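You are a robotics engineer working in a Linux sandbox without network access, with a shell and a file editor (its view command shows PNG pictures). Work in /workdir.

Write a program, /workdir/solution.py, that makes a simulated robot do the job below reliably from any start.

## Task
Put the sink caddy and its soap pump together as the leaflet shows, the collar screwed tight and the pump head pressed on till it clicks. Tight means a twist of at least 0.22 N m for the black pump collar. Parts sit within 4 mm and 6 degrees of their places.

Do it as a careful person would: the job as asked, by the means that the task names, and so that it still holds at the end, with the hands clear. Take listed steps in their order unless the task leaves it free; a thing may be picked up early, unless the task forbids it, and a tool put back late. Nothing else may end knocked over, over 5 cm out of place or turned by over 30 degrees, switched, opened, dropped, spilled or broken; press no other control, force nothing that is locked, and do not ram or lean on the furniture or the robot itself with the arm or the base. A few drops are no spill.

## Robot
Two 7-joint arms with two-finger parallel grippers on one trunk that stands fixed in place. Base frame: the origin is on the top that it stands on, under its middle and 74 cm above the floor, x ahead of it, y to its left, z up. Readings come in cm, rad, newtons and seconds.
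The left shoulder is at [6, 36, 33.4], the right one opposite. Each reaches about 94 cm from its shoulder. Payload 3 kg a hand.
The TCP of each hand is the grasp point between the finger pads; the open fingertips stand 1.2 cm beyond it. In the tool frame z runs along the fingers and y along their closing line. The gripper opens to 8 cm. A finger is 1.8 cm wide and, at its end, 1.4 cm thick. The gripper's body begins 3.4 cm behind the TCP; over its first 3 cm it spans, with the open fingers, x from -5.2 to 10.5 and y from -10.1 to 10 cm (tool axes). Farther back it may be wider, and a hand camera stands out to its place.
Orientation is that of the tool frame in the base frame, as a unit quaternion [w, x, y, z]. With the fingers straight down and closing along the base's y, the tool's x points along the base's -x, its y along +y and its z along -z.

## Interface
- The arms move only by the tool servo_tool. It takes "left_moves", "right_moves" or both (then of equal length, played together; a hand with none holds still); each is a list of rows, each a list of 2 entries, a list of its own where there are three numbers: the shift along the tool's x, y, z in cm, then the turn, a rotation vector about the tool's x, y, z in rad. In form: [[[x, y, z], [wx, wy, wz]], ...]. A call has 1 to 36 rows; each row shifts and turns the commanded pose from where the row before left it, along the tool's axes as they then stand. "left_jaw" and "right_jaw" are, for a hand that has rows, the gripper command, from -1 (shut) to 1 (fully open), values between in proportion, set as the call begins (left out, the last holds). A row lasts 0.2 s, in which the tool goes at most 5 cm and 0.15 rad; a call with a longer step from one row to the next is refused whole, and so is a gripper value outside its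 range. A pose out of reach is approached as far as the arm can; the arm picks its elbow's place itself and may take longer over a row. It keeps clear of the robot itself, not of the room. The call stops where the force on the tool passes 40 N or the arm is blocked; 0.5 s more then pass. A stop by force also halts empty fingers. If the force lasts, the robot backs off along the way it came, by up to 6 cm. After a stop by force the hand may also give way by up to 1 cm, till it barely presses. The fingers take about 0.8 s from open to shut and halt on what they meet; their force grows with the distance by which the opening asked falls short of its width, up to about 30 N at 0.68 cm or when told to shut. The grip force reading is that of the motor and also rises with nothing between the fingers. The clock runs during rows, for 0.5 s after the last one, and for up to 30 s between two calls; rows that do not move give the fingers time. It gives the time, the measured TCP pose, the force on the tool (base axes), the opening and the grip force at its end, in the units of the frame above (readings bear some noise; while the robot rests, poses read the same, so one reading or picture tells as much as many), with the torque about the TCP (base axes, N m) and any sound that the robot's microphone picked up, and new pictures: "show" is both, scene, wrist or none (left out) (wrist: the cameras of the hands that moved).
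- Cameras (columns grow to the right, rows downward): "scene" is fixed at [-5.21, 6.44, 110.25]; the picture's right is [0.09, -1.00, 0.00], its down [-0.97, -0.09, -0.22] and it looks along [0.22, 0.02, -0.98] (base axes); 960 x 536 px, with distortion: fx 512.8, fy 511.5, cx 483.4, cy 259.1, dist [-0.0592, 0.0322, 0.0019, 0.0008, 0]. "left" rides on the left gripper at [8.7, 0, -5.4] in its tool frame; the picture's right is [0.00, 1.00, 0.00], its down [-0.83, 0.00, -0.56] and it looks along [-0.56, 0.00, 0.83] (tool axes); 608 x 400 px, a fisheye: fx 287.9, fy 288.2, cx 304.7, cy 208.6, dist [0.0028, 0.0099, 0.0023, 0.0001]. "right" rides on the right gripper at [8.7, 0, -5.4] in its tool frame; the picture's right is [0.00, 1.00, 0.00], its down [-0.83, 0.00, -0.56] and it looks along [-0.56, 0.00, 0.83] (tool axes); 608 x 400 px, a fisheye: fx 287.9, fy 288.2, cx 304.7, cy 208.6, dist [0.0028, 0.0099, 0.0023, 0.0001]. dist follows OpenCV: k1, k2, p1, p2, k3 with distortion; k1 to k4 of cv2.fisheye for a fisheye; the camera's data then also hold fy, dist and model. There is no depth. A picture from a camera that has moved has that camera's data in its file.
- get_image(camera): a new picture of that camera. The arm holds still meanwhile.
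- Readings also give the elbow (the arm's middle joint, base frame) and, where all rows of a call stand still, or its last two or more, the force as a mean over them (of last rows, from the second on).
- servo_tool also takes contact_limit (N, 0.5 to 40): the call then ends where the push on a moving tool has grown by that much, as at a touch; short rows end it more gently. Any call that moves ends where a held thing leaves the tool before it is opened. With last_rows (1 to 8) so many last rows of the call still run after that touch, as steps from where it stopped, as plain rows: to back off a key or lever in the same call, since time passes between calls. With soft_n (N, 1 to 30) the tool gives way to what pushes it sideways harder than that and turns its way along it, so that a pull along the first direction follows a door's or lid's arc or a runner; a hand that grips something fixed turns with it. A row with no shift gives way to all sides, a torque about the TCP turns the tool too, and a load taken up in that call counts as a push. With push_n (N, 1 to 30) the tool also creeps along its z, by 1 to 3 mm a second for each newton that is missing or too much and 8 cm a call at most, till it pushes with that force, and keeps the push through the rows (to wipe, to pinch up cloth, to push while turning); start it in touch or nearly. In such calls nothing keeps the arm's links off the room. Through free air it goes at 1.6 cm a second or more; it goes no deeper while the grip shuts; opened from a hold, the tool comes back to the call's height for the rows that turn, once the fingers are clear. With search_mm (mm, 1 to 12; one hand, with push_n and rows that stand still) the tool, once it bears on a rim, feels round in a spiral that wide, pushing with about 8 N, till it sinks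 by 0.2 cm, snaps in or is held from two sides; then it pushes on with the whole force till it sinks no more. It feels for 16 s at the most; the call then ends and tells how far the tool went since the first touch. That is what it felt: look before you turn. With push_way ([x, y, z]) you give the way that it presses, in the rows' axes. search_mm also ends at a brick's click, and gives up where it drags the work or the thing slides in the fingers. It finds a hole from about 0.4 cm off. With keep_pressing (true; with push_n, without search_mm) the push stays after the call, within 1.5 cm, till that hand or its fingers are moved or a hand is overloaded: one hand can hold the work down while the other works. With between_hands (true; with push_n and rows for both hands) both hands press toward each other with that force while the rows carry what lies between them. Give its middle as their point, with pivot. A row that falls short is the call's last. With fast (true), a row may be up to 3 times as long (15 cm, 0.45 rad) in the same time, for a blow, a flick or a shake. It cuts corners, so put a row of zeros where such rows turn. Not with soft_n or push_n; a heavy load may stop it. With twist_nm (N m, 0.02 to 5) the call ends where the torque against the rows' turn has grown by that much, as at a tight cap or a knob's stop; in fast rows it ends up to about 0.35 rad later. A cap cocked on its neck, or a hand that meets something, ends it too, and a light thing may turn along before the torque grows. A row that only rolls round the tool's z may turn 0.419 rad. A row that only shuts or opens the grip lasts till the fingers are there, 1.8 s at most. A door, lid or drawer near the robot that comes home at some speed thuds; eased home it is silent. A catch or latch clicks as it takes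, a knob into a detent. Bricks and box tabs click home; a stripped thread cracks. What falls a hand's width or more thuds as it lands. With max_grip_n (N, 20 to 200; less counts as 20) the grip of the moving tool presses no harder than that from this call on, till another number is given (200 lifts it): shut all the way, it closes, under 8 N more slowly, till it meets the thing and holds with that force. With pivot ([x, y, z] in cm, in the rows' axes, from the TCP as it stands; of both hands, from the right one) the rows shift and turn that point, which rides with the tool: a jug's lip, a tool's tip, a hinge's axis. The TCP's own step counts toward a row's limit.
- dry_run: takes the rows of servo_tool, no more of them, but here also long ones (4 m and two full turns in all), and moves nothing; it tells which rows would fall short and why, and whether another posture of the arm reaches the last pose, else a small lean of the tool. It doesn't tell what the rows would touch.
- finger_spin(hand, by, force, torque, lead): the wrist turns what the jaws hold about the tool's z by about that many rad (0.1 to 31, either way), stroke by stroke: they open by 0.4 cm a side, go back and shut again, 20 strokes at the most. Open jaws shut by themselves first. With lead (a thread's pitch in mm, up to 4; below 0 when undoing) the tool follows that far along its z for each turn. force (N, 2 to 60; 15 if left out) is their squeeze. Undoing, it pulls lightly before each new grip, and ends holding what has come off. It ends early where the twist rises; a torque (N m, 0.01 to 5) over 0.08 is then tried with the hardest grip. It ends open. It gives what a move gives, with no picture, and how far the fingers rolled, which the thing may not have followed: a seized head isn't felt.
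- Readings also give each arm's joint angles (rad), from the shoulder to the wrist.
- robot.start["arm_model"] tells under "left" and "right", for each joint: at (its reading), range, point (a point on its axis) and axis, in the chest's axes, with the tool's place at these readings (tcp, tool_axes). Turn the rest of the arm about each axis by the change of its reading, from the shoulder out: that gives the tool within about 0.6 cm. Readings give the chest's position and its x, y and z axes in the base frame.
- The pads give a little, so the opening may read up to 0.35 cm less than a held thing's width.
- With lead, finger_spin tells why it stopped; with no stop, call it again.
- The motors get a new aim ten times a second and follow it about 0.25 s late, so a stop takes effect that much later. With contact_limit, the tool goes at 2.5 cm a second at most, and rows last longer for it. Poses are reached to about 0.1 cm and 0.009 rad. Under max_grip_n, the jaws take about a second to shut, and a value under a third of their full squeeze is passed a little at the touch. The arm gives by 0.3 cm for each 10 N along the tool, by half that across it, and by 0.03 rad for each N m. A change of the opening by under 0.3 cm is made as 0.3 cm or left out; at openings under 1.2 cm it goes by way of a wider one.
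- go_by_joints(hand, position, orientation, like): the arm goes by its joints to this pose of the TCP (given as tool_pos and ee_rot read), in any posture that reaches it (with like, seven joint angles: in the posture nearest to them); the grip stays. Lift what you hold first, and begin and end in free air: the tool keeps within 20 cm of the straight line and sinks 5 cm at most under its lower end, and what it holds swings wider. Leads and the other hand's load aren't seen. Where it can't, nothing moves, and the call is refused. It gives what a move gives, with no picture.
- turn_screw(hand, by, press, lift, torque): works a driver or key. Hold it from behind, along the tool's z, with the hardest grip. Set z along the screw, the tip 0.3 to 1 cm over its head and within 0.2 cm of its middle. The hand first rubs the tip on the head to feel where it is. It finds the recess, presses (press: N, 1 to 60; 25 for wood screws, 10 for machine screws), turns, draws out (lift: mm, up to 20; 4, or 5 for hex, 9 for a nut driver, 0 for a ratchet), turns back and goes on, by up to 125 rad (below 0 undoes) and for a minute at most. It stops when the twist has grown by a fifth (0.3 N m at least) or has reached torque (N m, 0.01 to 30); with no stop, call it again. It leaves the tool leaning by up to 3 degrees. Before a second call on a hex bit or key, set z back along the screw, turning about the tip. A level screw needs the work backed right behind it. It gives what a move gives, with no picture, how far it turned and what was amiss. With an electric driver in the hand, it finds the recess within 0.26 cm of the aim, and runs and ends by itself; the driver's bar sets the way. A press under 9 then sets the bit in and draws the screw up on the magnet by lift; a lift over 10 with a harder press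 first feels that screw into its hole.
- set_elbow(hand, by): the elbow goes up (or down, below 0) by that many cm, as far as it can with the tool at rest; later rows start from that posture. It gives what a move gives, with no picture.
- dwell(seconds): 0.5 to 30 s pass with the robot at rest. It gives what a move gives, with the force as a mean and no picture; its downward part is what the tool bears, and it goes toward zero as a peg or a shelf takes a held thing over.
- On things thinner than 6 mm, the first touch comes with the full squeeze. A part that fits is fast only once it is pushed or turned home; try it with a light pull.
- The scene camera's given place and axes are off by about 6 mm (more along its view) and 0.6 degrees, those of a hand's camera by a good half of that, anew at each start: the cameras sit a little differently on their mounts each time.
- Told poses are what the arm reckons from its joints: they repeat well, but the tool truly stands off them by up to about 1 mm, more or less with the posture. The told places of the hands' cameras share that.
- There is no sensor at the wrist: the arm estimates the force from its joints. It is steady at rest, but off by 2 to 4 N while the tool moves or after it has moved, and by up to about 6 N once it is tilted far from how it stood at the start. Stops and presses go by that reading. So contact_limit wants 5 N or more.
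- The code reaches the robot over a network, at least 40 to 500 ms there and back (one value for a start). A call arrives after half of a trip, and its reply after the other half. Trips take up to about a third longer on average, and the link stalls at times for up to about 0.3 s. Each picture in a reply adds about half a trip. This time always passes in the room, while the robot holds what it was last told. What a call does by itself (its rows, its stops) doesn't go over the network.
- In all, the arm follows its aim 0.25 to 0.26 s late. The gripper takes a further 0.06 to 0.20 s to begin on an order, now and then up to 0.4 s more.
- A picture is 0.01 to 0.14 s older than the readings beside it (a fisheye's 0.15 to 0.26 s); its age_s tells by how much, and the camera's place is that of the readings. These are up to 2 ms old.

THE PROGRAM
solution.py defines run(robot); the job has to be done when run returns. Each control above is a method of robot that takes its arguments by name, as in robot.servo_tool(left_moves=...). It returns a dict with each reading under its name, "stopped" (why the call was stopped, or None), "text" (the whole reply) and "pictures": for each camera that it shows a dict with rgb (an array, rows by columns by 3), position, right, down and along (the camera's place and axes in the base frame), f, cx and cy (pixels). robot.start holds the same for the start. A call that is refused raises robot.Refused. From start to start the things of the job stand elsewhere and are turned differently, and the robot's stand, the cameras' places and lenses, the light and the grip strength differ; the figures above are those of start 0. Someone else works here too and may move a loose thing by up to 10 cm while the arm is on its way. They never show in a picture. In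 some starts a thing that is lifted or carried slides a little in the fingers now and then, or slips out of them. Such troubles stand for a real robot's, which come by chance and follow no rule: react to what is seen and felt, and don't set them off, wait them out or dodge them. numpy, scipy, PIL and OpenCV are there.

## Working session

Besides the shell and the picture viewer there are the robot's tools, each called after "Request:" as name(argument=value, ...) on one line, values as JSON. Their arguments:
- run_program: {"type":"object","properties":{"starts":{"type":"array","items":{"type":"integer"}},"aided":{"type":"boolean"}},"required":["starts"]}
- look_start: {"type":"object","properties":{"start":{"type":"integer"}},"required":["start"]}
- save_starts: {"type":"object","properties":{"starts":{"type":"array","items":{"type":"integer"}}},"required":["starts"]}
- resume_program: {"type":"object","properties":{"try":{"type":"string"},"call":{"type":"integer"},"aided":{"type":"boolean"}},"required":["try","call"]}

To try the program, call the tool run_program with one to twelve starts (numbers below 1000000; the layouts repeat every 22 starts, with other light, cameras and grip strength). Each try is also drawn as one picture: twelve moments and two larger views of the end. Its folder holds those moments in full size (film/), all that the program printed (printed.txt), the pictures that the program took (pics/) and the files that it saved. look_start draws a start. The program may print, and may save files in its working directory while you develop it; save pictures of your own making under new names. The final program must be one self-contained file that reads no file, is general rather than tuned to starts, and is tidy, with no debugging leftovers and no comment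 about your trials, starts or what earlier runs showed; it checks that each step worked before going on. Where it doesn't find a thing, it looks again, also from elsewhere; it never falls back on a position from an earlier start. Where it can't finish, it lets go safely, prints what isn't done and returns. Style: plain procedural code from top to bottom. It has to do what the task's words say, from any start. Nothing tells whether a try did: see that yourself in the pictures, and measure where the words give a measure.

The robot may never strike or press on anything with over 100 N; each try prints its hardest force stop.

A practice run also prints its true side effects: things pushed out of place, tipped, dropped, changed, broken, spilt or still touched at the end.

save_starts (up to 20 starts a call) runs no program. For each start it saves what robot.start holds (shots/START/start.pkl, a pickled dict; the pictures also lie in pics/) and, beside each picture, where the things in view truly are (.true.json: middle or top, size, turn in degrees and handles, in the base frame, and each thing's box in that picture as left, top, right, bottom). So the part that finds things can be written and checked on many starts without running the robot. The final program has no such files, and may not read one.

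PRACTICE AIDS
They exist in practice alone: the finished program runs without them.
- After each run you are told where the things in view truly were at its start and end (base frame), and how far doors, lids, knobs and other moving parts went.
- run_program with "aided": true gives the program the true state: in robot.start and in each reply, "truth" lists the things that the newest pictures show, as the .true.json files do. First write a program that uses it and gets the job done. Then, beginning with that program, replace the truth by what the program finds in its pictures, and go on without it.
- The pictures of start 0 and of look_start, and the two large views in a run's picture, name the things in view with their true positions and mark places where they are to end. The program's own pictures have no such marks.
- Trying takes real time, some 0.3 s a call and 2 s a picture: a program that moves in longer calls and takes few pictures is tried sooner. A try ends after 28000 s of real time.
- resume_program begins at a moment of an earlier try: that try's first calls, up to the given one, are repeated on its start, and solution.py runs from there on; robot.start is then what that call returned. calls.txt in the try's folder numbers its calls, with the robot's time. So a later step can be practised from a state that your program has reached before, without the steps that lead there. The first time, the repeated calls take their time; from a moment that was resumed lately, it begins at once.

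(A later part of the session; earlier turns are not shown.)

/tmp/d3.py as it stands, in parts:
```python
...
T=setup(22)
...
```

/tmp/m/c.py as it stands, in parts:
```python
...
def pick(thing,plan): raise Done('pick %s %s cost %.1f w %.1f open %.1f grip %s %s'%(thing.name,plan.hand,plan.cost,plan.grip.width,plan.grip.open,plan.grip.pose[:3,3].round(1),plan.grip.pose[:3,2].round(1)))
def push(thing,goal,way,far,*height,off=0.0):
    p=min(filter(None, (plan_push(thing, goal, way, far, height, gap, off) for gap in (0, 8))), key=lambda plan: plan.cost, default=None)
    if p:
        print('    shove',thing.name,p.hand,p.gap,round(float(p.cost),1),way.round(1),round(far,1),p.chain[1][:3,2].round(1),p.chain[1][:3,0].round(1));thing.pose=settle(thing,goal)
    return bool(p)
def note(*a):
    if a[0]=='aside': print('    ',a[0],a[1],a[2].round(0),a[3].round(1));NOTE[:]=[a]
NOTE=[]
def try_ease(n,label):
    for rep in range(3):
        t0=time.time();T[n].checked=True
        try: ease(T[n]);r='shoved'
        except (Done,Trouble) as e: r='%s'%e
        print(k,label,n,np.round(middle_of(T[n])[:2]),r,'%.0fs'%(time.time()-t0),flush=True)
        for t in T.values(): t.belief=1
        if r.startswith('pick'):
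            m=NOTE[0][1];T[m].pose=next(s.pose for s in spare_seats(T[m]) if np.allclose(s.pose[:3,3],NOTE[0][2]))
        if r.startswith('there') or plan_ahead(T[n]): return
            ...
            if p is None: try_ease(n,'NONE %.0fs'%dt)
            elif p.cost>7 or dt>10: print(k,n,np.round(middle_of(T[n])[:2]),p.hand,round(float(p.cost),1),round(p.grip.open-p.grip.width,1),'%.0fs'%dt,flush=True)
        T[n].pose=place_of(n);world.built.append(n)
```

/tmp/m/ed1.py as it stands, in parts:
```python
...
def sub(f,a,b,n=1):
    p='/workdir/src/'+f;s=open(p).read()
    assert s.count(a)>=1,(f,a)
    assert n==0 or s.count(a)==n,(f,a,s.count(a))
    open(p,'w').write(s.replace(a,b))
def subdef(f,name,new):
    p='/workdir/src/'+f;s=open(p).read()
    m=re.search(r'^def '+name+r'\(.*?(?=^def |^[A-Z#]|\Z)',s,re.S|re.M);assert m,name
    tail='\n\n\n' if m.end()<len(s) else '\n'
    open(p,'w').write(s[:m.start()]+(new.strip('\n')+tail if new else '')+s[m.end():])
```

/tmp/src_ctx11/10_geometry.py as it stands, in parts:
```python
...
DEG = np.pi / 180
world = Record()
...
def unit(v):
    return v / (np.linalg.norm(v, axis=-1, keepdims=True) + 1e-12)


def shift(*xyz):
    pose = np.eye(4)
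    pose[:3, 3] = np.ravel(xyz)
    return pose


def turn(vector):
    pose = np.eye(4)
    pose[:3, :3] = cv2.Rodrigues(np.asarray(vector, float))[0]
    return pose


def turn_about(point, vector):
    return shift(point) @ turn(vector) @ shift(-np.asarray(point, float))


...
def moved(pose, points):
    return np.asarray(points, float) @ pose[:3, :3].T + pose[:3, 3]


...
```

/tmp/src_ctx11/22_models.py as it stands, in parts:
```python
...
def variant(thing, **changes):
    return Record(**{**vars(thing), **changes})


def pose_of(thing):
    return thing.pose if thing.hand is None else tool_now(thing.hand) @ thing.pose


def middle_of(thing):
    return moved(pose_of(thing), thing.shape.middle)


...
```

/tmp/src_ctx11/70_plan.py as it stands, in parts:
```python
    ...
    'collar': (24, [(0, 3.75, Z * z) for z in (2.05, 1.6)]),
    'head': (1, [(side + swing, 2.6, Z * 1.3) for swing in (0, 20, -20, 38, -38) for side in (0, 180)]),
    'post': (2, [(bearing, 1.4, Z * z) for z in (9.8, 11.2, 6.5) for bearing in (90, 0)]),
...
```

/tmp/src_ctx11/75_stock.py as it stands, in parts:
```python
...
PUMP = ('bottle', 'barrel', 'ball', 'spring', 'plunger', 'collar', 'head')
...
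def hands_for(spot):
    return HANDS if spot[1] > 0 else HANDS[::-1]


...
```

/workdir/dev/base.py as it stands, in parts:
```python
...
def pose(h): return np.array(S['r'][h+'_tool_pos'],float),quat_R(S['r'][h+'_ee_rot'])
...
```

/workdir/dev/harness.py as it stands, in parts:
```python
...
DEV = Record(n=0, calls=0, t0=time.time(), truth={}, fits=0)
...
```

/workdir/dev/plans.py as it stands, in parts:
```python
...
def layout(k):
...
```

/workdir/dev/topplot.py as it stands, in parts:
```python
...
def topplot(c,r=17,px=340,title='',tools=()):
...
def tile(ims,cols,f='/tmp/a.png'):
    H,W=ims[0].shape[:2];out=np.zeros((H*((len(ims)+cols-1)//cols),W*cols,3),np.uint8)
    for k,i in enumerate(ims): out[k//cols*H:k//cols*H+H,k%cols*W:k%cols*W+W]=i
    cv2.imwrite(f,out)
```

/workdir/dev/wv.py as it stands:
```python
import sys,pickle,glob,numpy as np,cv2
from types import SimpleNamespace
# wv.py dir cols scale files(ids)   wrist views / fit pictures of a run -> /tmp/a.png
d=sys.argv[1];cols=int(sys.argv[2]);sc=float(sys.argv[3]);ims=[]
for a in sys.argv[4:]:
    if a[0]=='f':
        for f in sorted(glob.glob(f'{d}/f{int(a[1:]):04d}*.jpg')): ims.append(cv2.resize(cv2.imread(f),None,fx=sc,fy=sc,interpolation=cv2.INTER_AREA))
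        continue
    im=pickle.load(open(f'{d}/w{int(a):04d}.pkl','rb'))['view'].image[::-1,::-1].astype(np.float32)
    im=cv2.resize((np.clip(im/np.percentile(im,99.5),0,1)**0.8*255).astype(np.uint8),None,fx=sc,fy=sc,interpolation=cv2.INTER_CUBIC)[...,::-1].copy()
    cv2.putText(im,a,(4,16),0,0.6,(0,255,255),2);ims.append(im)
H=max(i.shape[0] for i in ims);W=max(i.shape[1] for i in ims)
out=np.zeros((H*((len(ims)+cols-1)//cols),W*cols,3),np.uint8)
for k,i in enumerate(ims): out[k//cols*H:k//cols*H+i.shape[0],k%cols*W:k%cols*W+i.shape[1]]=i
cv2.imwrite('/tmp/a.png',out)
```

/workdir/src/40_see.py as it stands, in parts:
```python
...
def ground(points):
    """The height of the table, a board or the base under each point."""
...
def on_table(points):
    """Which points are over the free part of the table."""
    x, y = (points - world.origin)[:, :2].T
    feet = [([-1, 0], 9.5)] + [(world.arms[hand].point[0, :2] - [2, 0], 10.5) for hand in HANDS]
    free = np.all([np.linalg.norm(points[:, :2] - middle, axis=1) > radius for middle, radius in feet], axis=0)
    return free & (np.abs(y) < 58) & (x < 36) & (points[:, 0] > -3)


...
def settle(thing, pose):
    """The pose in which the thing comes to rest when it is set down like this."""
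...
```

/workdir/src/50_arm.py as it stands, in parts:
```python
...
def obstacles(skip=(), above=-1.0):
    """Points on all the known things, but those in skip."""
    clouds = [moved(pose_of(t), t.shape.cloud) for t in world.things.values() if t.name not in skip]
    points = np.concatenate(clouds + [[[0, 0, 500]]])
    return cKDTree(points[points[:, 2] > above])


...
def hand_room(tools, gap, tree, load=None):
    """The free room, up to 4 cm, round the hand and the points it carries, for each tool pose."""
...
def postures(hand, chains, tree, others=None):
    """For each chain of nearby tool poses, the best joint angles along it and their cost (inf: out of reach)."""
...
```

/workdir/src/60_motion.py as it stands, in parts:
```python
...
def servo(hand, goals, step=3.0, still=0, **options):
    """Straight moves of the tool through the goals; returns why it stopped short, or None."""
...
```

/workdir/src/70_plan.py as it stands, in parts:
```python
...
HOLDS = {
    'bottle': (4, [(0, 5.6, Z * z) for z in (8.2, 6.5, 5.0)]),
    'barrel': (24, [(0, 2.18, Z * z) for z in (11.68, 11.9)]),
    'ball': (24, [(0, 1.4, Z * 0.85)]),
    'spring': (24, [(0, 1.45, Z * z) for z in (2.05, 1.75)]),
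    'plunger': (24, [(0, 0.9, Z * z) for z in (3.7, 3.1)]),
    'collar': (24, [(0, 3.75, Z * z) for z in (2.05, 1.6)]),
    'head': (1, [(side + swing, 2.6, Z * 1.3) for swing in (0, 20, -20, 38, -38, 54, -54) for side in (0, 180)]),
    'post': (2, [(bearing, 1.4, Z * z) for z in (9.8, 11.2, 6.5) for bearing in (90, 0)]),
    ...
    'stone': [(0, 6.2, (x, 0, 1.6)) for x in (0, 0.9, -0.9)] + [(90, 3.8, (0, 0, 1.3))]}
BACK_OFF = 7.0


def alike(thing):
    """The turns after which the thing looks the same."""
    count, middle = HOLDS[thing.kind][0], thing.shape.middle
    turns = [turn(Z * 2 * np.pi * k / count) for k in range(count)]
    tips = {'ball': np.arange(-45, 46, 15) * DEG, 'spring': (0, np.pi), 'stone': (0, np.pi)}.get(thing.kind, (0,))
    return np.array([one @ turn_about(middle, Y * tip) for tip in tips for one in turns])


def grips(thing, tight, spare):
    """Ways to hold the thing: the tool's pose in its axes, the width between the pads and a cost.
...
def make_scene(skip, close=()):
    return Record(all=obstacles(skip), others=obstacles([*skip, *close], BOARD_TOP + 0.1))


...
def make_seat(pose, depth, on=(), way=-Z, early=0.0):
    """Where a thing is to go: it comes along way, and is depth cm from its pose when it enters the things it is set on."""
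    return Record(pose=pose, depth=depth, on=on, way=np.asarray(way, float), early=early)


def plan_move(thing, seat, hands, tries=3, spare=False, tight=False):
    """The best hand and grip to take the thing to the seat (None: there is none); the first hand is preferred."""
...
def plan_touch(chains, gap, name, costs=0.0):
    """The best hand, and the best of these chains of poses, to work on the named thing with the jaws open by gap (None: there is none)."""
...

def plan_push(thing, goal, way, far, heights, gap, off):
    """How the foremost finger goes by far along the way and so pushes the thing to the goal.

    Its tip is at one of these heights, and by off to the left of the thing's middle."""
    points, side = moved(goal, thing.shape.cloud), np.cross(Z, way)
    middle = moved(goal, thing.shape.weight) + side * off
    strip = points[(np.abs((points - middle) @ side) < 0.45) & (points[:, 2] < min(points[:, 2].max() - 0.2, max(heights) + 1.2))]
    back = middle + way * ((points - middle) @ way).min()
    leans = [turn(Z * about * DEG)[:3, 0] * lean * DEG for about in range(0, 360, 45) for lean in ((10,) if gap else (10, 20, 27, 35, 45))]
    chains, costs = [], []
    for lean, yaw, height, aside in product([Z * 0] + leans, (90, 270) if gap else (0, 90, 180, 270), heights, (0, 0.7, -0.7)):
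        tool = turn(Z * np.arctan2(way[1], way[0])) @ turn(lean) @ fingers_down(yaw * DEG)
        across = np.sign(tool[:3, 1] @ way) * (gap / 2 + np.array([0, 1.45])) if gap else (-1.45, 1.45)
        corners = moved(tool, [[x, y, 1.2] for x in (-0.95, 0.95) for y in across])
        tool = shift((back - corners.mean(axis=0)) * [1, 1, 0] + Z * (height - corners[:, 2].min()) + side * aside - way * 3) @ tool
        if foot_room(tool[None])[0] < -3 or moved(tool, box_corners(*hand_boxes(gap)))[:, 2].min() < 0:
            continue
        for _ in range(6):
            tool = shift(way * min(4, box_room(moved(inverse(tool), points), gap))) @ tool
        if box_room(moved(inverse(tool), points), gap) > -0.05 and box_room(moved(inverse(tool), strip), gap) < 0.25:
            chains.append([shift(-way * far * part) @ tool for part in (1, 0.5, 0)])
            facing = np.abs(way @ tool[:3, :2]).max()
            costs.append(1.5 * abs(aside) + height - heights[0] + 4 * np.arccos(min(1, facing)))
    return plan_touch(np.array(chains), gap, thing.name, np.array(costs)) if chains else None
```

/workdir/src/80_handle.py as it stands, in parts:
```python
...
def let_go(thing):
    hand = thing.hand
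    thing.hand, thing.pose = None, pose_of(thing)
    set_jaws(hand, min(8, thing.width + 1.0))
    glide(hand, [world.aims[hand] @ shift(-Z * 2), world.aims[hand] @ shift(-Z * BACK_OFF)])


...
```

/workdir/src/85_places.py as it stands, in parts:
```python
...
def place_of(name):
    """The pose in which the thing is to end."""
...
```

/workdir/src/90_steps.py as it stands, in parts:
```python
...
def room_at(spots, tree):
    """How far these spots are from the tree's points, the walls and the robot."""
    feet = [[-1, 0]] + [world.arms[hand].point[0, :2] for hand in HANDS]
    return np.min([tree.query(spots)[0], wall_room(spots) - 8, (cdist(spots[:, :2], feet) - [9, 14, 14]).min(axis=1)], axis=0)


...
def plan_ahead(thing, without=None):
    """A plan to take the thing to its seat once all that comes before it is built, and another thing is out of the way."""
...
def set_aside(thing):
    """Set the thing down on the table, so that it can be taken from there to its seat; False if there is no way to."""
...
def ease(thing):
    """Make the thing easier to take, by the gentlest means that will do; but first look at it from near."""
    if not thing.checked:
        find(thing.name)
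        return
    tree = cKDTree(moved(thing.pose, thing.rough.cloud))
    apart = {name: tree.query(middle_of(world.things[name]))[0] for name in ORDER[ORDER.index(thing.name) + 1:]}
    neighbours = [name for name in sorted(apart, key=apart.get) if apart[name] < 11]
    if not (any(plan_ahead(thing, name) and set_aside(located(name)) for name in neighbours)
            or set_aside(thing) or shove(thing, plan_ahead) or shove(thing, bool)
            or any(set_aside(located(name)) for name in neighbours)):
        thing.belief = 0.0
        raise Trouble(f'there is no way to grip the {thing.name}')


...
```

```bash
cd /workdir; cat > /tmp/m/ed12.py <<'EOF'
exec(open('/tmp/m/ed1.py').read())
sub('70_plan.py',"for swing in (0, 20, -20, 38, -38, 54, -54) for side","for swing in (0, 20, -20, 38, -38) for side")
subdef('90_steps.py','shove','''
def clear_steps(thing, lift, lengths):
    """Level steps that the thing, raised by lift, can take without touching another, and how it then rests; the roomiest first."""
    scene, points = make_scene([thing.name]), moved(thing.pose, thing.rough.cloud)
    steps = np.array([turn(Z * bearing * DEG)[:3, 0] * far for bearing in range(0, 360, 20) for far in lengths])
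    room = np.minimum(room_at(middle_of(thing) + steps, scene.others), thing.shape.radius + 7) - 0.1 * np.linalg.norm(steps, axis=1)
    for step in steps[np.argsort(-room)[:30]]:
        path = points + Z * lift + np.linspace(0, 1, 17)[:, None, None] * step
        free = scene.all.query(path, distance_upper_bound=0.5)[0].min(axis=1)
        if free[1:].min() >= min(0.35, free[0]) and on_table(path[-1]).all():
            yield step, variant(thing, pose=settle(thing, shift(step) @ thing.pose))


def drag(thing):
    """Take the thing by any grip and move it, barely lifted, to where it can be taken to its seat; False if there is no way to."""
    level = ((step, there) for step, there in clear_steps(thing, 1.3, (6, 10, 14, 18)) if np.ptp(ground(moved(there.pose, thing.rough.cloud))) == 0)
    for step, there in islice(((step, there) for step, there in islice(level, 8) if plan_ahead(there)), 4):
        plan = plan_move(thing, make_seat(there.pose, 0), hands_for(middle_of(thing)), 2, spare=True)
        if plan is None:
            continue
        tool = plan.pick.chain[1]
        chain = [tool] + [shift(Z * 1.3 + step * part) @ tool for part in (0, 0.33, 0.67, 1)] + [shift(step) @ tool @ shift(-Z * BACK_OFF)]
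        way = plan_touch(np.array([chain]), plan.grip.open, thing.name)
        if way:
            note('drag', thing.name, step, way.hand, way.cost, way.joints[1], way.joints[-2])  # DEV
            pick(thing, variant(plan, hand=way.hand, pick=way))
            servo(way.hand, [shift(step) @ world.aims[way.hand]], 1.0, contact_limit=9)
            drop = (settle(thing, pose_of(thing)) - pose_of(thing))[2, 3] + 0.1
            servo(way.hand, [shift(Z * drop) @ world.aims[way.hand]], 0.3, contact_limit=7)
            thing.belief = 0.0
            let_go(thing)
            return True
    return False


def shove(thing, enough):
    """Push the thing along to where it has more room, and where enough holds for it; False if there is no way to."""
    heights = moved(thing.pose, thing.rough.cloud)[:, 2]
    low, high = heights.min(), heights.max()
    for step, there in clear_steps(thing, 0.45, (4, 8, 12)):
        if enough(there) and push(thing, shift(step) @ thing.pose, unit(step), np.linalg.norm(step) + 0.5, low + 0.4, min(low + 1.1, high - 0.4)):
            thing.belief = 0.0
            return True
    return False
''')
sub('90_steps.py',"            or set_aside(thing) or shove","            or drag(thing) or set_aside(thing) or shove")
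EOF
python /tmp/m/ed12.py
python - <<'EOF'
s=open('/tmp/m/c.py').read()
s=s.replace("def note(*a):\n","def note(*a):\n    if a[0]=='drag': print('    ',a[0],a[1],a[2].round(0),a[3],round(float(a[4]),1),a[5].round(1),a[6].round(1));NOTE[:]=[a]\n")
s=s.replace("        if r.startswith('pick'):\n","        if r.startswith('pick') and NOTE[0][0]=='drag': T[n].pose=settle(T[n],shift(NOTE[0][2])@T[n].pose);print('     then',round(float((plan_ahead(T[n]) or Record(cost=99)).cost),1))\n        elif r.startswith('pick'):\n")
s=s.replace("elif p.cost>7 or dt>10","elif p.cost>11 or dt>10")
open('/tmp/m/c.py','w').write(s)
EOF
export OPENBLAS_NUM_THREADS=1; (timeout 550 python /tmp/m/c.py 8 10 12 0 1 > /tmp/m/c1.txt 2>&1 &) ; timeout 550 python /tmp/m/c.py 11 4 6 9 17 > /tmp/m/c2.txt 2>&1; sleep 15; cat /tmp/m/c1.txt /tmp/m/c2.txt
```

```text
     drag ball [-1.  6.  0.] right 1.5 [ 1.2  0.9  0.   1.6  0.   0.7 -0.3] [ 1.2  1.   0.   1.3 -0.   0.8 -0.3]
8 AHEAD ball [33. 26.] pick ball right cost 5.2 w 1.4 open 3.0 grip [0.5 0.  1.7] [ 0.  0. -1.] 23s
     then 3.5
     drag head [5. 9. 0.] left 3.4 [-0.6  0.2  0.   3.  -0.3  0.7  0. ] [-0.7  0.3 -0.   2.7 -0.3  0.9 -0.1]
8 NONE 3s head [16. 45.] pick head left cost 7.8 w 6.2 open 7.8 grip [-1.8  0.2  2.4] [-0.  -0.7 -0.7] 2s
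     then 7.4
     drag head [ 3. 18.  0.] left 2.9 [-0.1  0.3 -0.   2.9  0.1  0.7 -0. ] [-0.3  0.3 -0.3  2.7 -0.3  0.9 -0.2]
10 NONE 3s head [18. 36.] pick head left cost 6.8 w 0.7 open 2.3 grip [-4.   0.   2.1] [ 0.7 -0.  -0.7] 4s
     then 6.6
     drag head [  7. -12.   0.] left 3.1 [-0.3  0.2  0.   2.9 -0.1  0.7  0. ] [-0.2  0.3  0.3  2.8  0.3  0.9  0.1]
12 NONE 3s head [19. 41.] pick head left cost 8.6 w 6.2 open 7.8 grip [-1.8 -0.2  2.4] [ 0.   0.7 -0.7] 8s
     then 3.0
    shove head left 0 4.6 [-0.5  0.9  0. ] 8.5 [-0.6 -0.4 -0.7] [-0.6 -0.4  0.7]
0 NONE 3s head [13. 50.] shoved 114s
    shove head left 0 7.1 [ 0.9 -0.3  0. ] 8.5 [-0.3  0.1 -0.9] [ 0.3  0.9 -0. ]
0 NONE 3s head [21. 48.] shoved 133s
     drag head [6. 2. 0.] left 5.8 [-0.3  0.3 -0.1  2.9  2.3  0.   1.7] [-1.   0.3  0.6  2.8  2.  -0.2  2. ]
0 NONE 3s head [21. 48.] pick head left cost 13.7 w 0.7 open 2.3 grip [-2.7  0.   2.2] [ 0.  0. -1.] 4s
     then 6.5
     drag stone [5. 9. 0.] left 1.5 [0.6 0.9 0.7 2.1 0.6 0.5 0.9] [0.4 0.7 0.7 2.3 0.6 0.6 0.8]
0 NONE 2s stone [  9. -21.] pick stone left cost 5.5 w 3.8 open 5.4 grip [0. 2. 2.] [-0.  -0.7 -0.7] 3s
     then 6.3
     aside head [18. 12.  0.] [0. 0. 1.]
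1 NONE 3s head [18. 33.] pick head left cost 10.6 w 0.7 open 2.3 grip [-3.8  0.   2.5] [ 0.3  0.  -1. ] 27s
     aside head [13. 14.  0.] [0. 0. 1.]
11 NONE 4s head [19. 42.] pick head left cost 11.8 w 0.7 open 2.3 grip [-3.8  0.   2.5] [ 0.3  0.  -1. ] 102s
     aside plunger [12. 13.  1.] [ 0.7  0.7 -0.1]
4 AHEAD plunger [36. 30.] pick plunger right cost 8.0 w 1.4 open 3.0 grip [0.7 0.  1.3] [-1.   0.  -0.3] 32s
     drag head [-5.  9.  0.] left 2.3 [-0.8  0.3  0.1  2.9 -0.7  0.8  0.1] [-1.   0.2 -0.1  2.8 -0.9  0.8 -0.1]
4 NONE 5s head [13. 50.] pick head left cost 7.2 w 0.7 open 2.3 grip [-4.   0.   2.1] [ 0.7 -0.  -0.7] 7s
     then 6.9
     drag stone [17.  6.  0.] right 5.2 [ 0.8  0.3  0.4  2.9 -2.4  0.  -2.4] [ 1.2  0.5 -0.4  2.5 -2.3 -0.4 -2.6]
4 NONE 10s stone [  6. -16.] pick stone right cost 11.0 w 6.2 open 7.0 grip [-0.8  0.   2.4] [-0.1  0.  -1. ] 45s
     then 5.0
     drag grid [-2. 10.  0.] right 2.9 [ 0.8  0.3  0.1  2.9 -0.8  0.8  0. ] [ 0.9  0.3  0.3  2.7 -0.5  1.  -0. ]
6 NONE 2s grid [ 21. -30.] pick grid right cost 10.7 w 5.6 open 7.2 grip [0.  3.6 2.5] [-0.  -0.7 -0.7] 17s
     then 5.9
     drag ball [-3.  5.  0.] right 2.1 [ 0.8  0.9  0.4  1.6 -0.5  0.7 -0.1] [ 0.9  1.   0.5  1.4 -0.5  0.8 -0.1]
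17 AHEAD ball [32. 26.] pick ball right cost 4.6 w 1.4 open 3.0 grip [-0.   0.   1.4] [ 0.  0. -1.] 11s
     then 3.1
    shove plunger right 0 2.8 [ 0.9 -0.3  0. ] 4.5 [ 0.1  0.2 -1. ] [-0.3 -0.9 -0.2]
17 AHEAD plunger [46. 24.] shoved 58s
     aside plunger [17. 10.  1.] [ 0.7  0.7 -0.1]
17 AHEAD plunger [46. 24.] pick plunger right cost 6.5 w 1.4 open 2.2 grip [-0.8 -0.1  0.4] [1.  0.1 0.1] 25s
```

```bash
cd /workdir; export OPENBLAS_NUM_THREADS=1; cat > /tmp/m/h2.py <<'EOF'
__name__='x'
exec(open('/workdir/dev/plans.py').read())
exec(open('/workdir/dev/topplot.py').read())
ims=[]
for k in map(int,sys.argv[1:]):
    T=layout(k);thing=T['head']
    for n in PUMP[:-1]: T[n].pose=place_of(n);world.built.append(n)
    ims.append(topplot(middle_of(thing),24,420,str(k)))
    print(k,thing.pose[:3,3].round(1))
    for step,there in clear_steps(thing,1.3,(6,10,14,18)):
        lev=np.ptp(ground(moved(there.pose, thing.rough.cloud)))==0
        if not lev: continue
        pa=plan_ahead(there)
        plan=pa and plan_move(thing, make_seat(there.pose, 0), hands_for(middle_of(thing)), 1, spare=True)
        r=None
        if plan:
            tool = plan.pick.chain[1]
            chain = np.array([tool] + [shift(Z * 1.3 + step * part) @ tool for part in (0, 0.33, 0.67, 1)] + [shift(step) @ tool @ shift(-Z * BACK_OFF)])
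            way = plan_touch(np.array([chain]), plan.grip.open, thing.name)
            r=(plan.grip.width,hand_room(chain,plan.grip.open,obstacles(['head'])).round(1),way and round(float(way.cost),1))
        print('  ',step.round(0),pa and round(float(pa.cost),1),r,flush=True)
tile(ims,3)
EOF
timeout 500 python /tmp/m/h2.py 1 11 0 2>&1 | grep -v Depre
```

```text
1 [16.6 33.7  0. ]
   [ -3. -18.   0.] 3.2 None
   [  2. -14.   0.] 3.2 None
   [10.  0.  0.] 4.0 None
   [  3. -18.   0.] 3.5 None
   [ 9. 16.  0.] 6.9 (0.7, array([0.3, 0.3, 1.6, 1.6, 1.6, 4. ]), None)
   [9. 3. 0.] 4.2 None
   [ 9. -3.  0.] 4.3 None
   [ 5. -9.  0.] 4.6 None
   [  2. -10.   0.] 5.1 None
   [ -2. -14.   0.] 3.3 None
   [11.  9.  0.] 6.3 (0.7, array([0.3, 0.3, 1.6, 1.6, 1.6, 4. ]), None)
   [14.  0.  0.] 4.9 None
   [ -9. -16.   0.] 5.0 (0.7, array([ 0.3,  0.3, -0.4, -0.7,  0.6,  2. ]), None)
   [ 3. -5.  0.] 6.5 None
   [-3. 18.  0.] 10.1 (0.7, array([ 0.9,  0.9, -0. , -0.5,  0.5,  1.9]), None)
   [ -2. -10.   0.] 4.2 None
   [ 1. -6.  0.] None None
11 [18.5 40.   0.8]
   [-2. 14.  0.] None None
   [ 2. 10.  0.] None None
   [ 3. 18.  0.] 7.6 None
   [-3. 18.  0.] None None
   [-9. 16.  0.] None None
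   [17.  6.  0.] 6.8 (2.6, array([0.2, 0.3, 1.6, 1. , 1.7, 4. ]), None)
   [3. 5. 0.] None None
   [ 6. -2.  0.] None None
   [1. 6. 0.] None None
   [-7. 12.  0.] None None
   [ 5. -4.  0.] None None
   [5. 4. 0.] None None
   [5. 9. 0.] None None
   [6. 0. 0.] None None
   [18.  0.  0.] 8.3 (0.7, array([0.5, 0.5, 1.8, 1.3, 2. , 4. ]), None)
   [6. 2. 0.] None None
   [ 9. -3.  0.] 5.1 (2.6, array([0.2, 0.3, 1.4, 1.2, 1.7, 3. ]), None)
   [13.  5.  0.] 9.8 (2.6, array([0.2, 0.3, 1.2, 1.5, 1.6, 4. ]), None)
   [ 3. -5.  0.] None None
   [8. 6. 0.] 7.9 (0.7, array([0.5, 0.5, 2.1, 1.8, 1.4, 4. ]), None)
   [-5.  9.  0.] None None
0 [16.5 41.7  0. ]
   [13.  5.  0.] 4.7 None
   [8. 6. 0.] 8.5 None
   [17.  6.  0.] 3.7 None
   [ 9. -3.  0.] 3.9 None
   [11. -9.  0.] 3.2 None
   [5. 4. 0.] None None
   [6. 2. 0.] None None
   [3. 5. 0.] None None
   [5. 9. 0.] 8.6 None
   [6. 0. 0.] 9.2 None
   [11.  9.  0.] 4.8 None
   [1. 6. 0.] None None
   [ 2. 10.  0.] 10.5 None
   [-2. 10.  0.] None None
   [ 6. -2.  0.] None None
   [13. -5.  0.] 3.5 None
   [-5.  9.  0.] None None
   [-1.  6.  0.] None None
   [  3. -18.   0.] 5.6 None
   [ 14. -12.   0.] 3.0 None
   [ 5. -4.  0.] 9.6 None
   [ 5. -9.  0.] None None
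   [-11.   9.   0.] None None
```

```bash
cd /workdir; cat > /tmp/m/ed13.py <<'EOF'
exec(open('/tmp/m/ed1.py').read())
subdef('90_steps.py','drag','''
def drag(thing):
    """Take the thing by any grip and move it, barely lifted, to where it can be taken to its seat; False if there is no way to."""
    holds = reachable_grips(thing)
    for step, there in clear_steps(thing, DRAG_LIFT, (6, 10, 14, 18)) if holds else []:
        plan = np.ptp(ground(moved(there.pose, thing.rough.cloud))) == 0 and plan_drag(thing, holds, step)
        if plan and plan_ahead(there):
            note('drag', thing.name, step, plan.hand, plan.cost, plan.pick.joints[1], plan.pick.joints[-2])  # DEV
            pick(thing, plan)
            servo(plan.hand, [shift(Z * DRAG_LIFT + step) @ plan.pick.chain[1]], 1.0, contact_limit=9)
            drop = (settle(thing, pose_of(thing)) - pose_of(thing))[2, 3] + 0.1
            servo(plan.hand, [shift(Z * drop) @ world.aims[plan.hand]], 0.3, contact_limit=7)
            thing.belief = 0.0
            let_go(thing)
            return True
    return False
''')
sub('90_steps.py',"or drag(thing) or","or (HOLDS[thing.kind][0] <= 2 and drag(thing)) or")
sub('70_plan.py',"BACK_OFF = 7.0\n","BACK_OFF = 7.0\nDRAG_LIFT = 1.3\n")
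sub('70_plan.py',"def plan_push(",'''def reachable_grips(thing):
    """All the grips, by their opening, that leave room for the hand where the thing is."""
    tree, holds = obstacles([thing.name]), {}
    for grip, one in product([grip for tight in (False, True, True) for grip in grips(thing, tight, True)], alike(thing)):
        if hand_room([thing.pose @ one @ grip.pose], grip.open, tree)[0] > 0.07:
            holds.setdefault(grip.open, []).append(Record(grip=grip, turn=one))
    return holds


def plan_drag(thing, holds, step):
    """The best of these grips to draw the thing along by the step, with the hand turned as it is (None: there is none)."""
    moves = [shift(Z * up + step * part) for up, part in ((0, 0), (DRAG_LIFT, 0.1), (DRAG_LIFT, 0.4), (DRAG_LIFT, 0.7), (0.3, 1))]
    plans = []
    for gap, some in holds.items():
        chains = np.array([moves @ (thing.pose @ hold.turn @ hold.grip.pose) for hold in some])
        chains = np.concatenate([chains, chains[:, -1:] @ shift(-Z * BACK_OFF)], axis=1)
        way = plan_touch(chains, gap, thing.name, np.array([hold.grip.cost for hold in some]))
        if way:
            plans.append(variant(some[way.number], hand=way.hand, pick=way, cost=way.cost + 0.8 * (gap < some[way.number].grip.width + 1)))
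    return min(plans, key=lambda plan: plan.cost, default=None)


def plan_push(''')
EOF
python /tmp/m/ed13.py
export OPENBLAS_NUM_THREADS=1; (timeout 550 python /tmp/m/c.py 8 10 12 0  > /tmp/m/c1.txt 2>&1 &) ; timeout 550 python /tmp/m/c.py 1 11 4 6 9 > /tmp/m/c2.txt 2>&1; sleep 15; cat /tmp/m/c1.txt /tmp/m/c2.txt
```

```text
     aside ball [20. 11.  0.] [0. 0. 1.]
8 AHEAD ball [33. 26.] pick ball right cost 4.8 w 1.4 open 3.0 grip [0.5 0.  1.7] [ 0.  0. -1.] 9s
     drag head [5. 9. 0.] left 5.7 [-0.6  0.2  0.   3.  -0.3  0.7  0. ] [-0.7  0.3 -0.   2.7 -0.3  0.9 -0.1]
8 NONE 3s head [16. 45.] pick head left cost 5.7 w 6.2 open 7.8 grip [-1.8  0.2  2.4] [-0.  -0.7 -0.7] 6s
     then 7.4
     drag head [ 3. 18.  0.] left 5.1 [-0.1  0.3 -0.   2.9  0.1  0.7 -0. ] [-0.3  0.4 -0.3  2.7 -0.2  0.9 -0.2]
10 NONE 3s head [18. 36.] pick head left cost 5.1 w 0.7 open 2.3 grip [-4.   0.   2.1] [ 0.7 -0.  -0.7] 8s
     then 6.6
     drag head [5. 4. 0.] left 5.7 [ 0.7  0.4 -0.8  2.9  0.5  0.8 -0.4] [ 0.7  0.5 -0.8  2.8  0.4  0.9 -0.4]
12 NONE 3s head [19. 41.] pick head left cost 5.7 w 6.2 open 7.8 grip [-1.8 -0.2  2.4] [ 0.   0.7 -0.7] 7s
     then 5.9
     drag head [ 9. -3.  0.] left 8.7 [-1.2  0.4  0.7  2.9  2.3 -0.1  1.6] [-1.1  0.5  0.8  2.7  2.3 -0.3  1.8]
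0 NONE 3s head [17. 43.] pick head left cost 8.7 w 0.7 open 1.5 grip [-3.8  0.   2.6] [ 0.2  0.  -1. ] 8s
     then 3.9
     drag stone [5. 9. 0.] left 1.9 [0.4 1.  0.9 2.1 0.1 0.5 1.2] [0.2 0.9 0.9 2.3 0.1 0.5 1.1]
0 NONE 2s stone [  9. -21.] pick stone left cost 1.9 w 3.8 open 5.4 grip [0. 2. 2.] [-0.  -0.7 -0.7] 12s
     then 6.3
     aside head [18. 12.  0.] [0. 0. 1.]
1 NONE 3s head [18. 33.] pick head left cost 10.6 w 0.7 open 2.3 grip [-3.8  0.   2.5] [ 0.3  0.  -1. ] 18s
     drag head [17.  6.  0.] left 4.2 [-0.3  0.2 -0.2  3.   0.6  0.8 -0.1] [-0.3  0.4 -0.2  2.5  0.6  1.   0.1]
11 NONE 4s head [19. 42.] pick head left cost 4.2 w 2.6 open 4.2 grip [-0.6  0.   1.9] [ 0.7 -0.  -0.7] 27s
     then 6.8
     aside plunger [12. 13.  1.] [ 0.7  0.7 -0.1]
4 AHEAD plunger [36. 30.] pick plunger right cost 8.0 w 1.4 open 3.0 grip [0.7 0.  1.3] [-1.   0.  -0.3] 14s
     drag head [5. 9. 0.] left 4.4 [-1.   0.3  0.1  3.  -0.7  0.7  0.1] [-1.1  0.3  0.1  2.7 -0.6  0.8 -0. ]
4 NONE 6s head [13. 50.] pick head left cost 4.4 w 2.6 open 3.4 grip [-0.3 -0.1  1.7] [ 0.6  0.2 -0.7] 8s
     then 7.7
     drag stone [9. 3. 0.] right 8.3 [ 1.   0.3  0.2  2.8 -2.3  0.   0.8] [ 1.1  0.4 -0.2  2.7 -2.3 -0.2  0.5]
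4 NONE 10s stone [  6. -16.] pick stone right cost 8.3 w 6.2 open 7.0 grip [0.9 0.  2.1] [ 0.1  0.  -1. ] 14s
     then 6.9
     drag grid [-2. 14.  0.] left 7.8 [ 1.2  0.8 -0.   1.7 -2.2 -0.2 -1.2] [ 0.6  0.6  0.5  2.2 -2.6  0.1 -1.1]
6 NONE 2s grid [ 21. -30.] pick grid left cost 7.8 w 5.6 open 7.2 grip [-0.   3.3  2.6] [-0.  -0.5 -0.9] 10s
     then 5.9
```

```bash
cd /workdir; export OPENBLAS_NUM_THREADS=1; cat > /tmp/m/h3.py <<'EOF'
__name__='x'
exec(open('/workdir/dev/plans.py').read())
for k in map(int,sys.argv[1:]):
    T=layout(k);thing=T['head']
    for n in PUMP[:-1]: T[n].pose=place_of(n);world.built.append(n)
    holds=reachable_grips(thing);print({g:len(v) for g,v in holds.items()})
    for step,there in clear_steps(thing,1.3,(6,10,14,18)):
        lev=np.ptp(ground(moved(there.pose, thing.rough.cloud)))==0
        if not lev: continue
        moves = [shift(Z * up + step * part) for up, part in ((0, 0), (DRAG_LIFT, 0.1), (DRAG_LIFT, 0.4), (DRAG_LIFT, 0.7), (0.3, 1))]
        print(step.round(0),there.pose[2,3].round(1))
        for gap,some in holds.items():
            ch=np.array([moves @ (thing.pose @ hold.turn @ hold.grip.pose) for hold in some])
            rooms=np.array([hand_room(c,gap,obstacles(['head'])) for c in ch]);b=rooms[:,1:].min(axis=1).argmax()
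            print('    ',gap,rooms[b].round(1),ch[b,0,:3,2].round(1),ch[b,0,:3,0].round(1),postures('left',ch[b:b+1],obstacles())[1])
        if step[0]>9.5: break
EOF
timeout 500 python /tmp/m/h3.py 1 2>&1 | grep -v Depre | tail -32
```

```text
{2.3: 3, 1.5: 9}
[ -3. -18.   0.] 0.0
     2.3 [ 0.2  0.4 -0.9 -0.5  0.5] [-0.3  0.  -1. ] [ 0.9 -0.2 -0.3] [inf]
     1.5 [ 0.6  0.7 -1.  -0.5  0.1] [-0.4  0.1 -0.9] [ 0.9 -0.2 -0.4] [inf]
[  2. -14.   0.] 0.0
     2.3 [ 0.2  0.8 -0.2 -1.4 -1.6] [-0.3  0.  -1. ] [ 0.9 -0.2 -0.3] [inf]
     1.5 [ 0.5  1.  -0.2 -1.4 -1.6] [-0.3  0.1 -1. ] [ 0.9 -0.2 -0.3] [inf]
[10.  0.  0.] 0.8
     2.3 [ 0.2  1.2  1.3 -0.1 -1.4] [-0.3  0.  -1. ] [ 0.9 -0.2 -0.3] [3.34]
     1.5 [ 0.1  1.1  1.7  0.1 -1.3] [-0.1  0.  -1. ] [ 1.  -0.2 -0.1] [2.92]
```

```bash
cd /workdir; cat > /tmp/m/ed14.py <<'EOF'
exec(open('/tmp/m/ed1.py').read())
subdef('90_steps.py','clear_steps','''
def clear_moves(thing, lift, lengths, yaws):
    """Level moves, in 16 stages, that the thing can make untouched when raised by lift, and how it then rests; the roomiest first."""
    scene, middle = make_scene([thing.name]), middle_of(thing)
    steps = np.array([turn(Z * bearing * DEG)[:3, 0] * far for bearing in range(0, 360, 20) for far in lengths])
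    room = np.minimum(room_at(middle + steps, scene.others), thing.shape.radius + 7) - 0.1 * np.linalg.norm(steps, axis=1)
    for yaw, step in product(yaws, steps[np.argsort(-room)[:30]]):
        moves = np.array([shift(step * part) @ turn_about(middle, Z * yaw * DEG * part) for part in np.linspace(0, 1, 17)])
        path = np.array([moved(move @ thing.pose, thing.rough.cloud) for move in moves]) + Z * lift
        free = scene.all.query(path, distance_upper_bound=0.5)[0].min(axis=1)
        if free[1:].min() >= min(0.35, free[0]) and on_table(path[-1]).all():
            yield moves, variant(thing, pose=settle(thing, moves[-1] @ thing.pose))
''')
subdef('90_steps.py','drag','''
def drag(thing):
    """Take the thing by any grip and move it, barely lifted, to where it can be taken to its seat; False if there is no way to."""
    holds = reachable_grips(thing)
    for moves, there in clear_moves(thing, DRAG_LIFT, (6, 10, 14, 18), (0, 45, -45)) if holds else []:
        plan = np.ptp(ground(moved(there.pose, thing.rough.cloud))) == 0 and plan_drag(thing, holds, moves)
        if plan and plan_ahead(there):
            note('drag', thing.name, middle_of(there) - middle_of(thing), plan.hand, plan.cost, plan.pick.joints[1], plan.pick.joints[-2], there.pose)  # DEV
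            pick(thing, plan)
            servo(plan.hand, shift(Z * DRAG_LIFT) @ moves[4::4] @ plan.pick.chain[1], 1.0, contact_limit=9)
            drop = (settle(thing, pose_of(thing)) - pose_of(thing))[2, 3] + 0.1
            servo(plan.hand, [shift(Z * drop) @ world.aims[plan.hand]], 0.3, contact_limit=7)
            thing.belief = 0.0
            let_go(thing)
            return True
    return False
''')
subdef('90_steps.py','shove','''
def shove(thing, enough):
    """Push the thing along to where it has more room, and where enough holds for it; False if there is no way to."""
    heights = moved(thing.pose, thing.rough.cloud)[:, 2]
    heights = heights.min() + 0.4, min(heights.min() + 1.1, heights.max() - 0.4)
    for moves, there in clear_moves(thing, 0.45, (4, 8, 12), [0]):
        step = moves[-1, :3, 3]
        if enough(there) and push(thing, moves[-1] @ thing.pose, unit(step), np.linalg.norm(step) + 0.5, *heights):
            thing.belief = 0.0
            return True
    return False
''')
sub('70_plan.py','''def plan_drag(thing, holds, step):
    """The best of these grips to draw the thing along by the step, with the hand turned as it is (None: there is none)."""
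    moves = [shift(Z * up + step * part) for up, part in ((0, 0), (DRAG_LIFT, 0.1), (DRAG_LIFT, 0.4), (DRAG_LIFT, 0.7), (0.3, 1))]
''','''def plan_drag(thing, holds, moves):
    """The best of these grips to draw the thing along by the moves (None: there is none)."""
    moves = [shift(Z * up) @ moves[k] for up, k in ((0, 0), (DRAG_LIFT, 1), (DRAG_LIFT, 6), (DRAG_LIFT, 11), (0.3, 16))]
''')
EOF
python /tmp/m/ed14.py; sed -i "s/T\[n\].pose=settle(T\[n\],shift(NOTE\[0\]\[2\])@T\[n\].pose)/T[n].pose=NOTE[0][7]/" /tmp/m/c.py
export OPENBLAS_NUM_THREADS=1; timeout 550 python /tmp/m/c.py 1 0; grep -n "confirm stone\|TROUBLE" runs/023_start116/log.txt | cut -c1-220 | tail -14
```

```text
     drag head [8. 6. 1.] left 8.2 [ 0.6  0.5 -0.6  2.8 -2.3 -0.3 -1.1] [ 0.7  0.5 -0.7  2.6 -2.7 -0.3 -1.3]
1 NONE 3s head [18. 33.] pick head left cost 8.2 w 0.7 open 2.3 grip [-3.7  0.   2.2] [ 0.3  0.  -1. ] 18s
     then 3.8
     drag head [ 9. -3.  1.] left 8.7 [-1.2  0.4  0.7  2.9  2.3 -0.1  1.6] [-1.1  0.5  0.8  2.7  2.3 -0.3  1.8]
0 NONE 3s head [17. 43.] pick head left cost 8.7 w 0.7 open 1.5 grip [-3.8  0.   2.6] [ 0.2  0.  -1. ] 8s
     then 3.9
     drag stone [5. 9. 0.] left 1.9 [0.4 1.  0.9 2.1 0.1 0.5 1.2] [0.2 0.9 0.9 2.3 0.1 0.5 1.1]
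0 NONE 2s stone [  9. -21.] pick stone left cost 1.9 w 3.8 open 5.4 grip [0. 2. 2.] [-0.  -0.7 -0.7] 12s
     then 6.3
237:[313 t620 r1336] TROUBLE rail the right arm refused a move (it found no way there; nothing moved)
291:[378 t759 r1663] TROUBLE grid no free way for the left arm
294:[385 t800 r1761] confirm stone [ 28.88 -37.07   2.1 ] s0.10 lean[-0.01  0.  ] 0.04 0.73 [0.   0.1  0.03] TRUE stone=[22.8, -37.9, 2.1] y11.0 t0
295:[385 t800 r1761] TROUBLE grid the stone is not where it was
306:[410 t892 r1930] confirm stone [ 22.6  -37.93   2.05] s0.57 lean[ 0.42 -0.08] 0.54 0.59 [0.   0.56 0.48] TRUE stone=[22.8, -37.9, 2.1] y11.0 t0
307:[412 t895 r1933] confirm stone [ 22.62 -37.92   2.06] s0.27 lean[ 0.52 -0.31] 0.23 0.59 [0.   0.26 0.16] TRUE stone=[22.8, -37.9, 2.1] y11.0 t0
308:[412 t895 r1933] TROUBLE grid the stone is not where it was
319:[435 t987 r2117] confirm stone [ 22.62 -37.92   2.  ] s0.51 lean[ 0.58 -0.53] 0.48 0.55 [0.   0.51 0.41] TRUE stone=[22.8, -37.9, 2.1] y11.0 t0
320:[437 t990 r2121] confirm stone [ 22.65 -37.92   2.02] s0.24 lean[ 0.48 -0.69] 0.2 0.55 [0.   0.24 0.14] TRUE stone=[22.8, -37.9, 2.1] y11.0 t0
321:[437 t990 r2121] TROUBLE grid the stone is not where it was
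332:[462 t1078 r2308] confirm stone [ 22.88 -37.93   2.  ] s0.46 lean[-1.23  3.38] 0.42 0.54 [0.   0.46 0.37] TRUE stone=[22.8, -37.9, 2.1] y11.0 t0
333:[464 t1080 r2313] confirm stone [ 22.91 -37.92   2.02] s0.22 lean[-1.19  3.36] 0.18 0.54 [0.   0.22 0.12] TRUE stone=[22.8, -37.9, 2.1] y11.0 t0
334:[464 t1080 r2313] TROUBLE grid the stone is not where it was
373:    note('TROUBLE', name, trouble)  # DEV
```

```bash
cd /workdir; python dev/wv.py runs/023_start116 1 1 f0412 2>&1 | tail -1; cp runs/023_start116/f0412_confirm.jpg /tmp/a.jpg; sed -n 366,380p runs/023_start116/log.txt | cut -c1-200
```

```text
  File "solution.py", line 2496, in run
    build()
    ~~~~~^^
  File "solution.py", line 2473, in build
    if not persist(install, name, 16):
           ~~~~~~~^^^^^^^^^^^^^^^^^^^
  File "solution.py", line 2457, in persist
    note('TROUBLE', name, trouble)  # DEV
    ~~~~^^^^^^^^^^^^^^^^^^^^^^^^^^
  File "solution.py", line 2630, in note
    if DEV.ntrouble>=int(json.load(open('/workdir/modes.json')).get('max',99)): raise Abort('too many troubles')
                                                                                ^^^^^^^^^^^^^^^^^^^^^^^^^^^^^^^^
<run_path>.Abort: too many troubles

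[464 t1080 r2313] END cpu 531 rss 368
```

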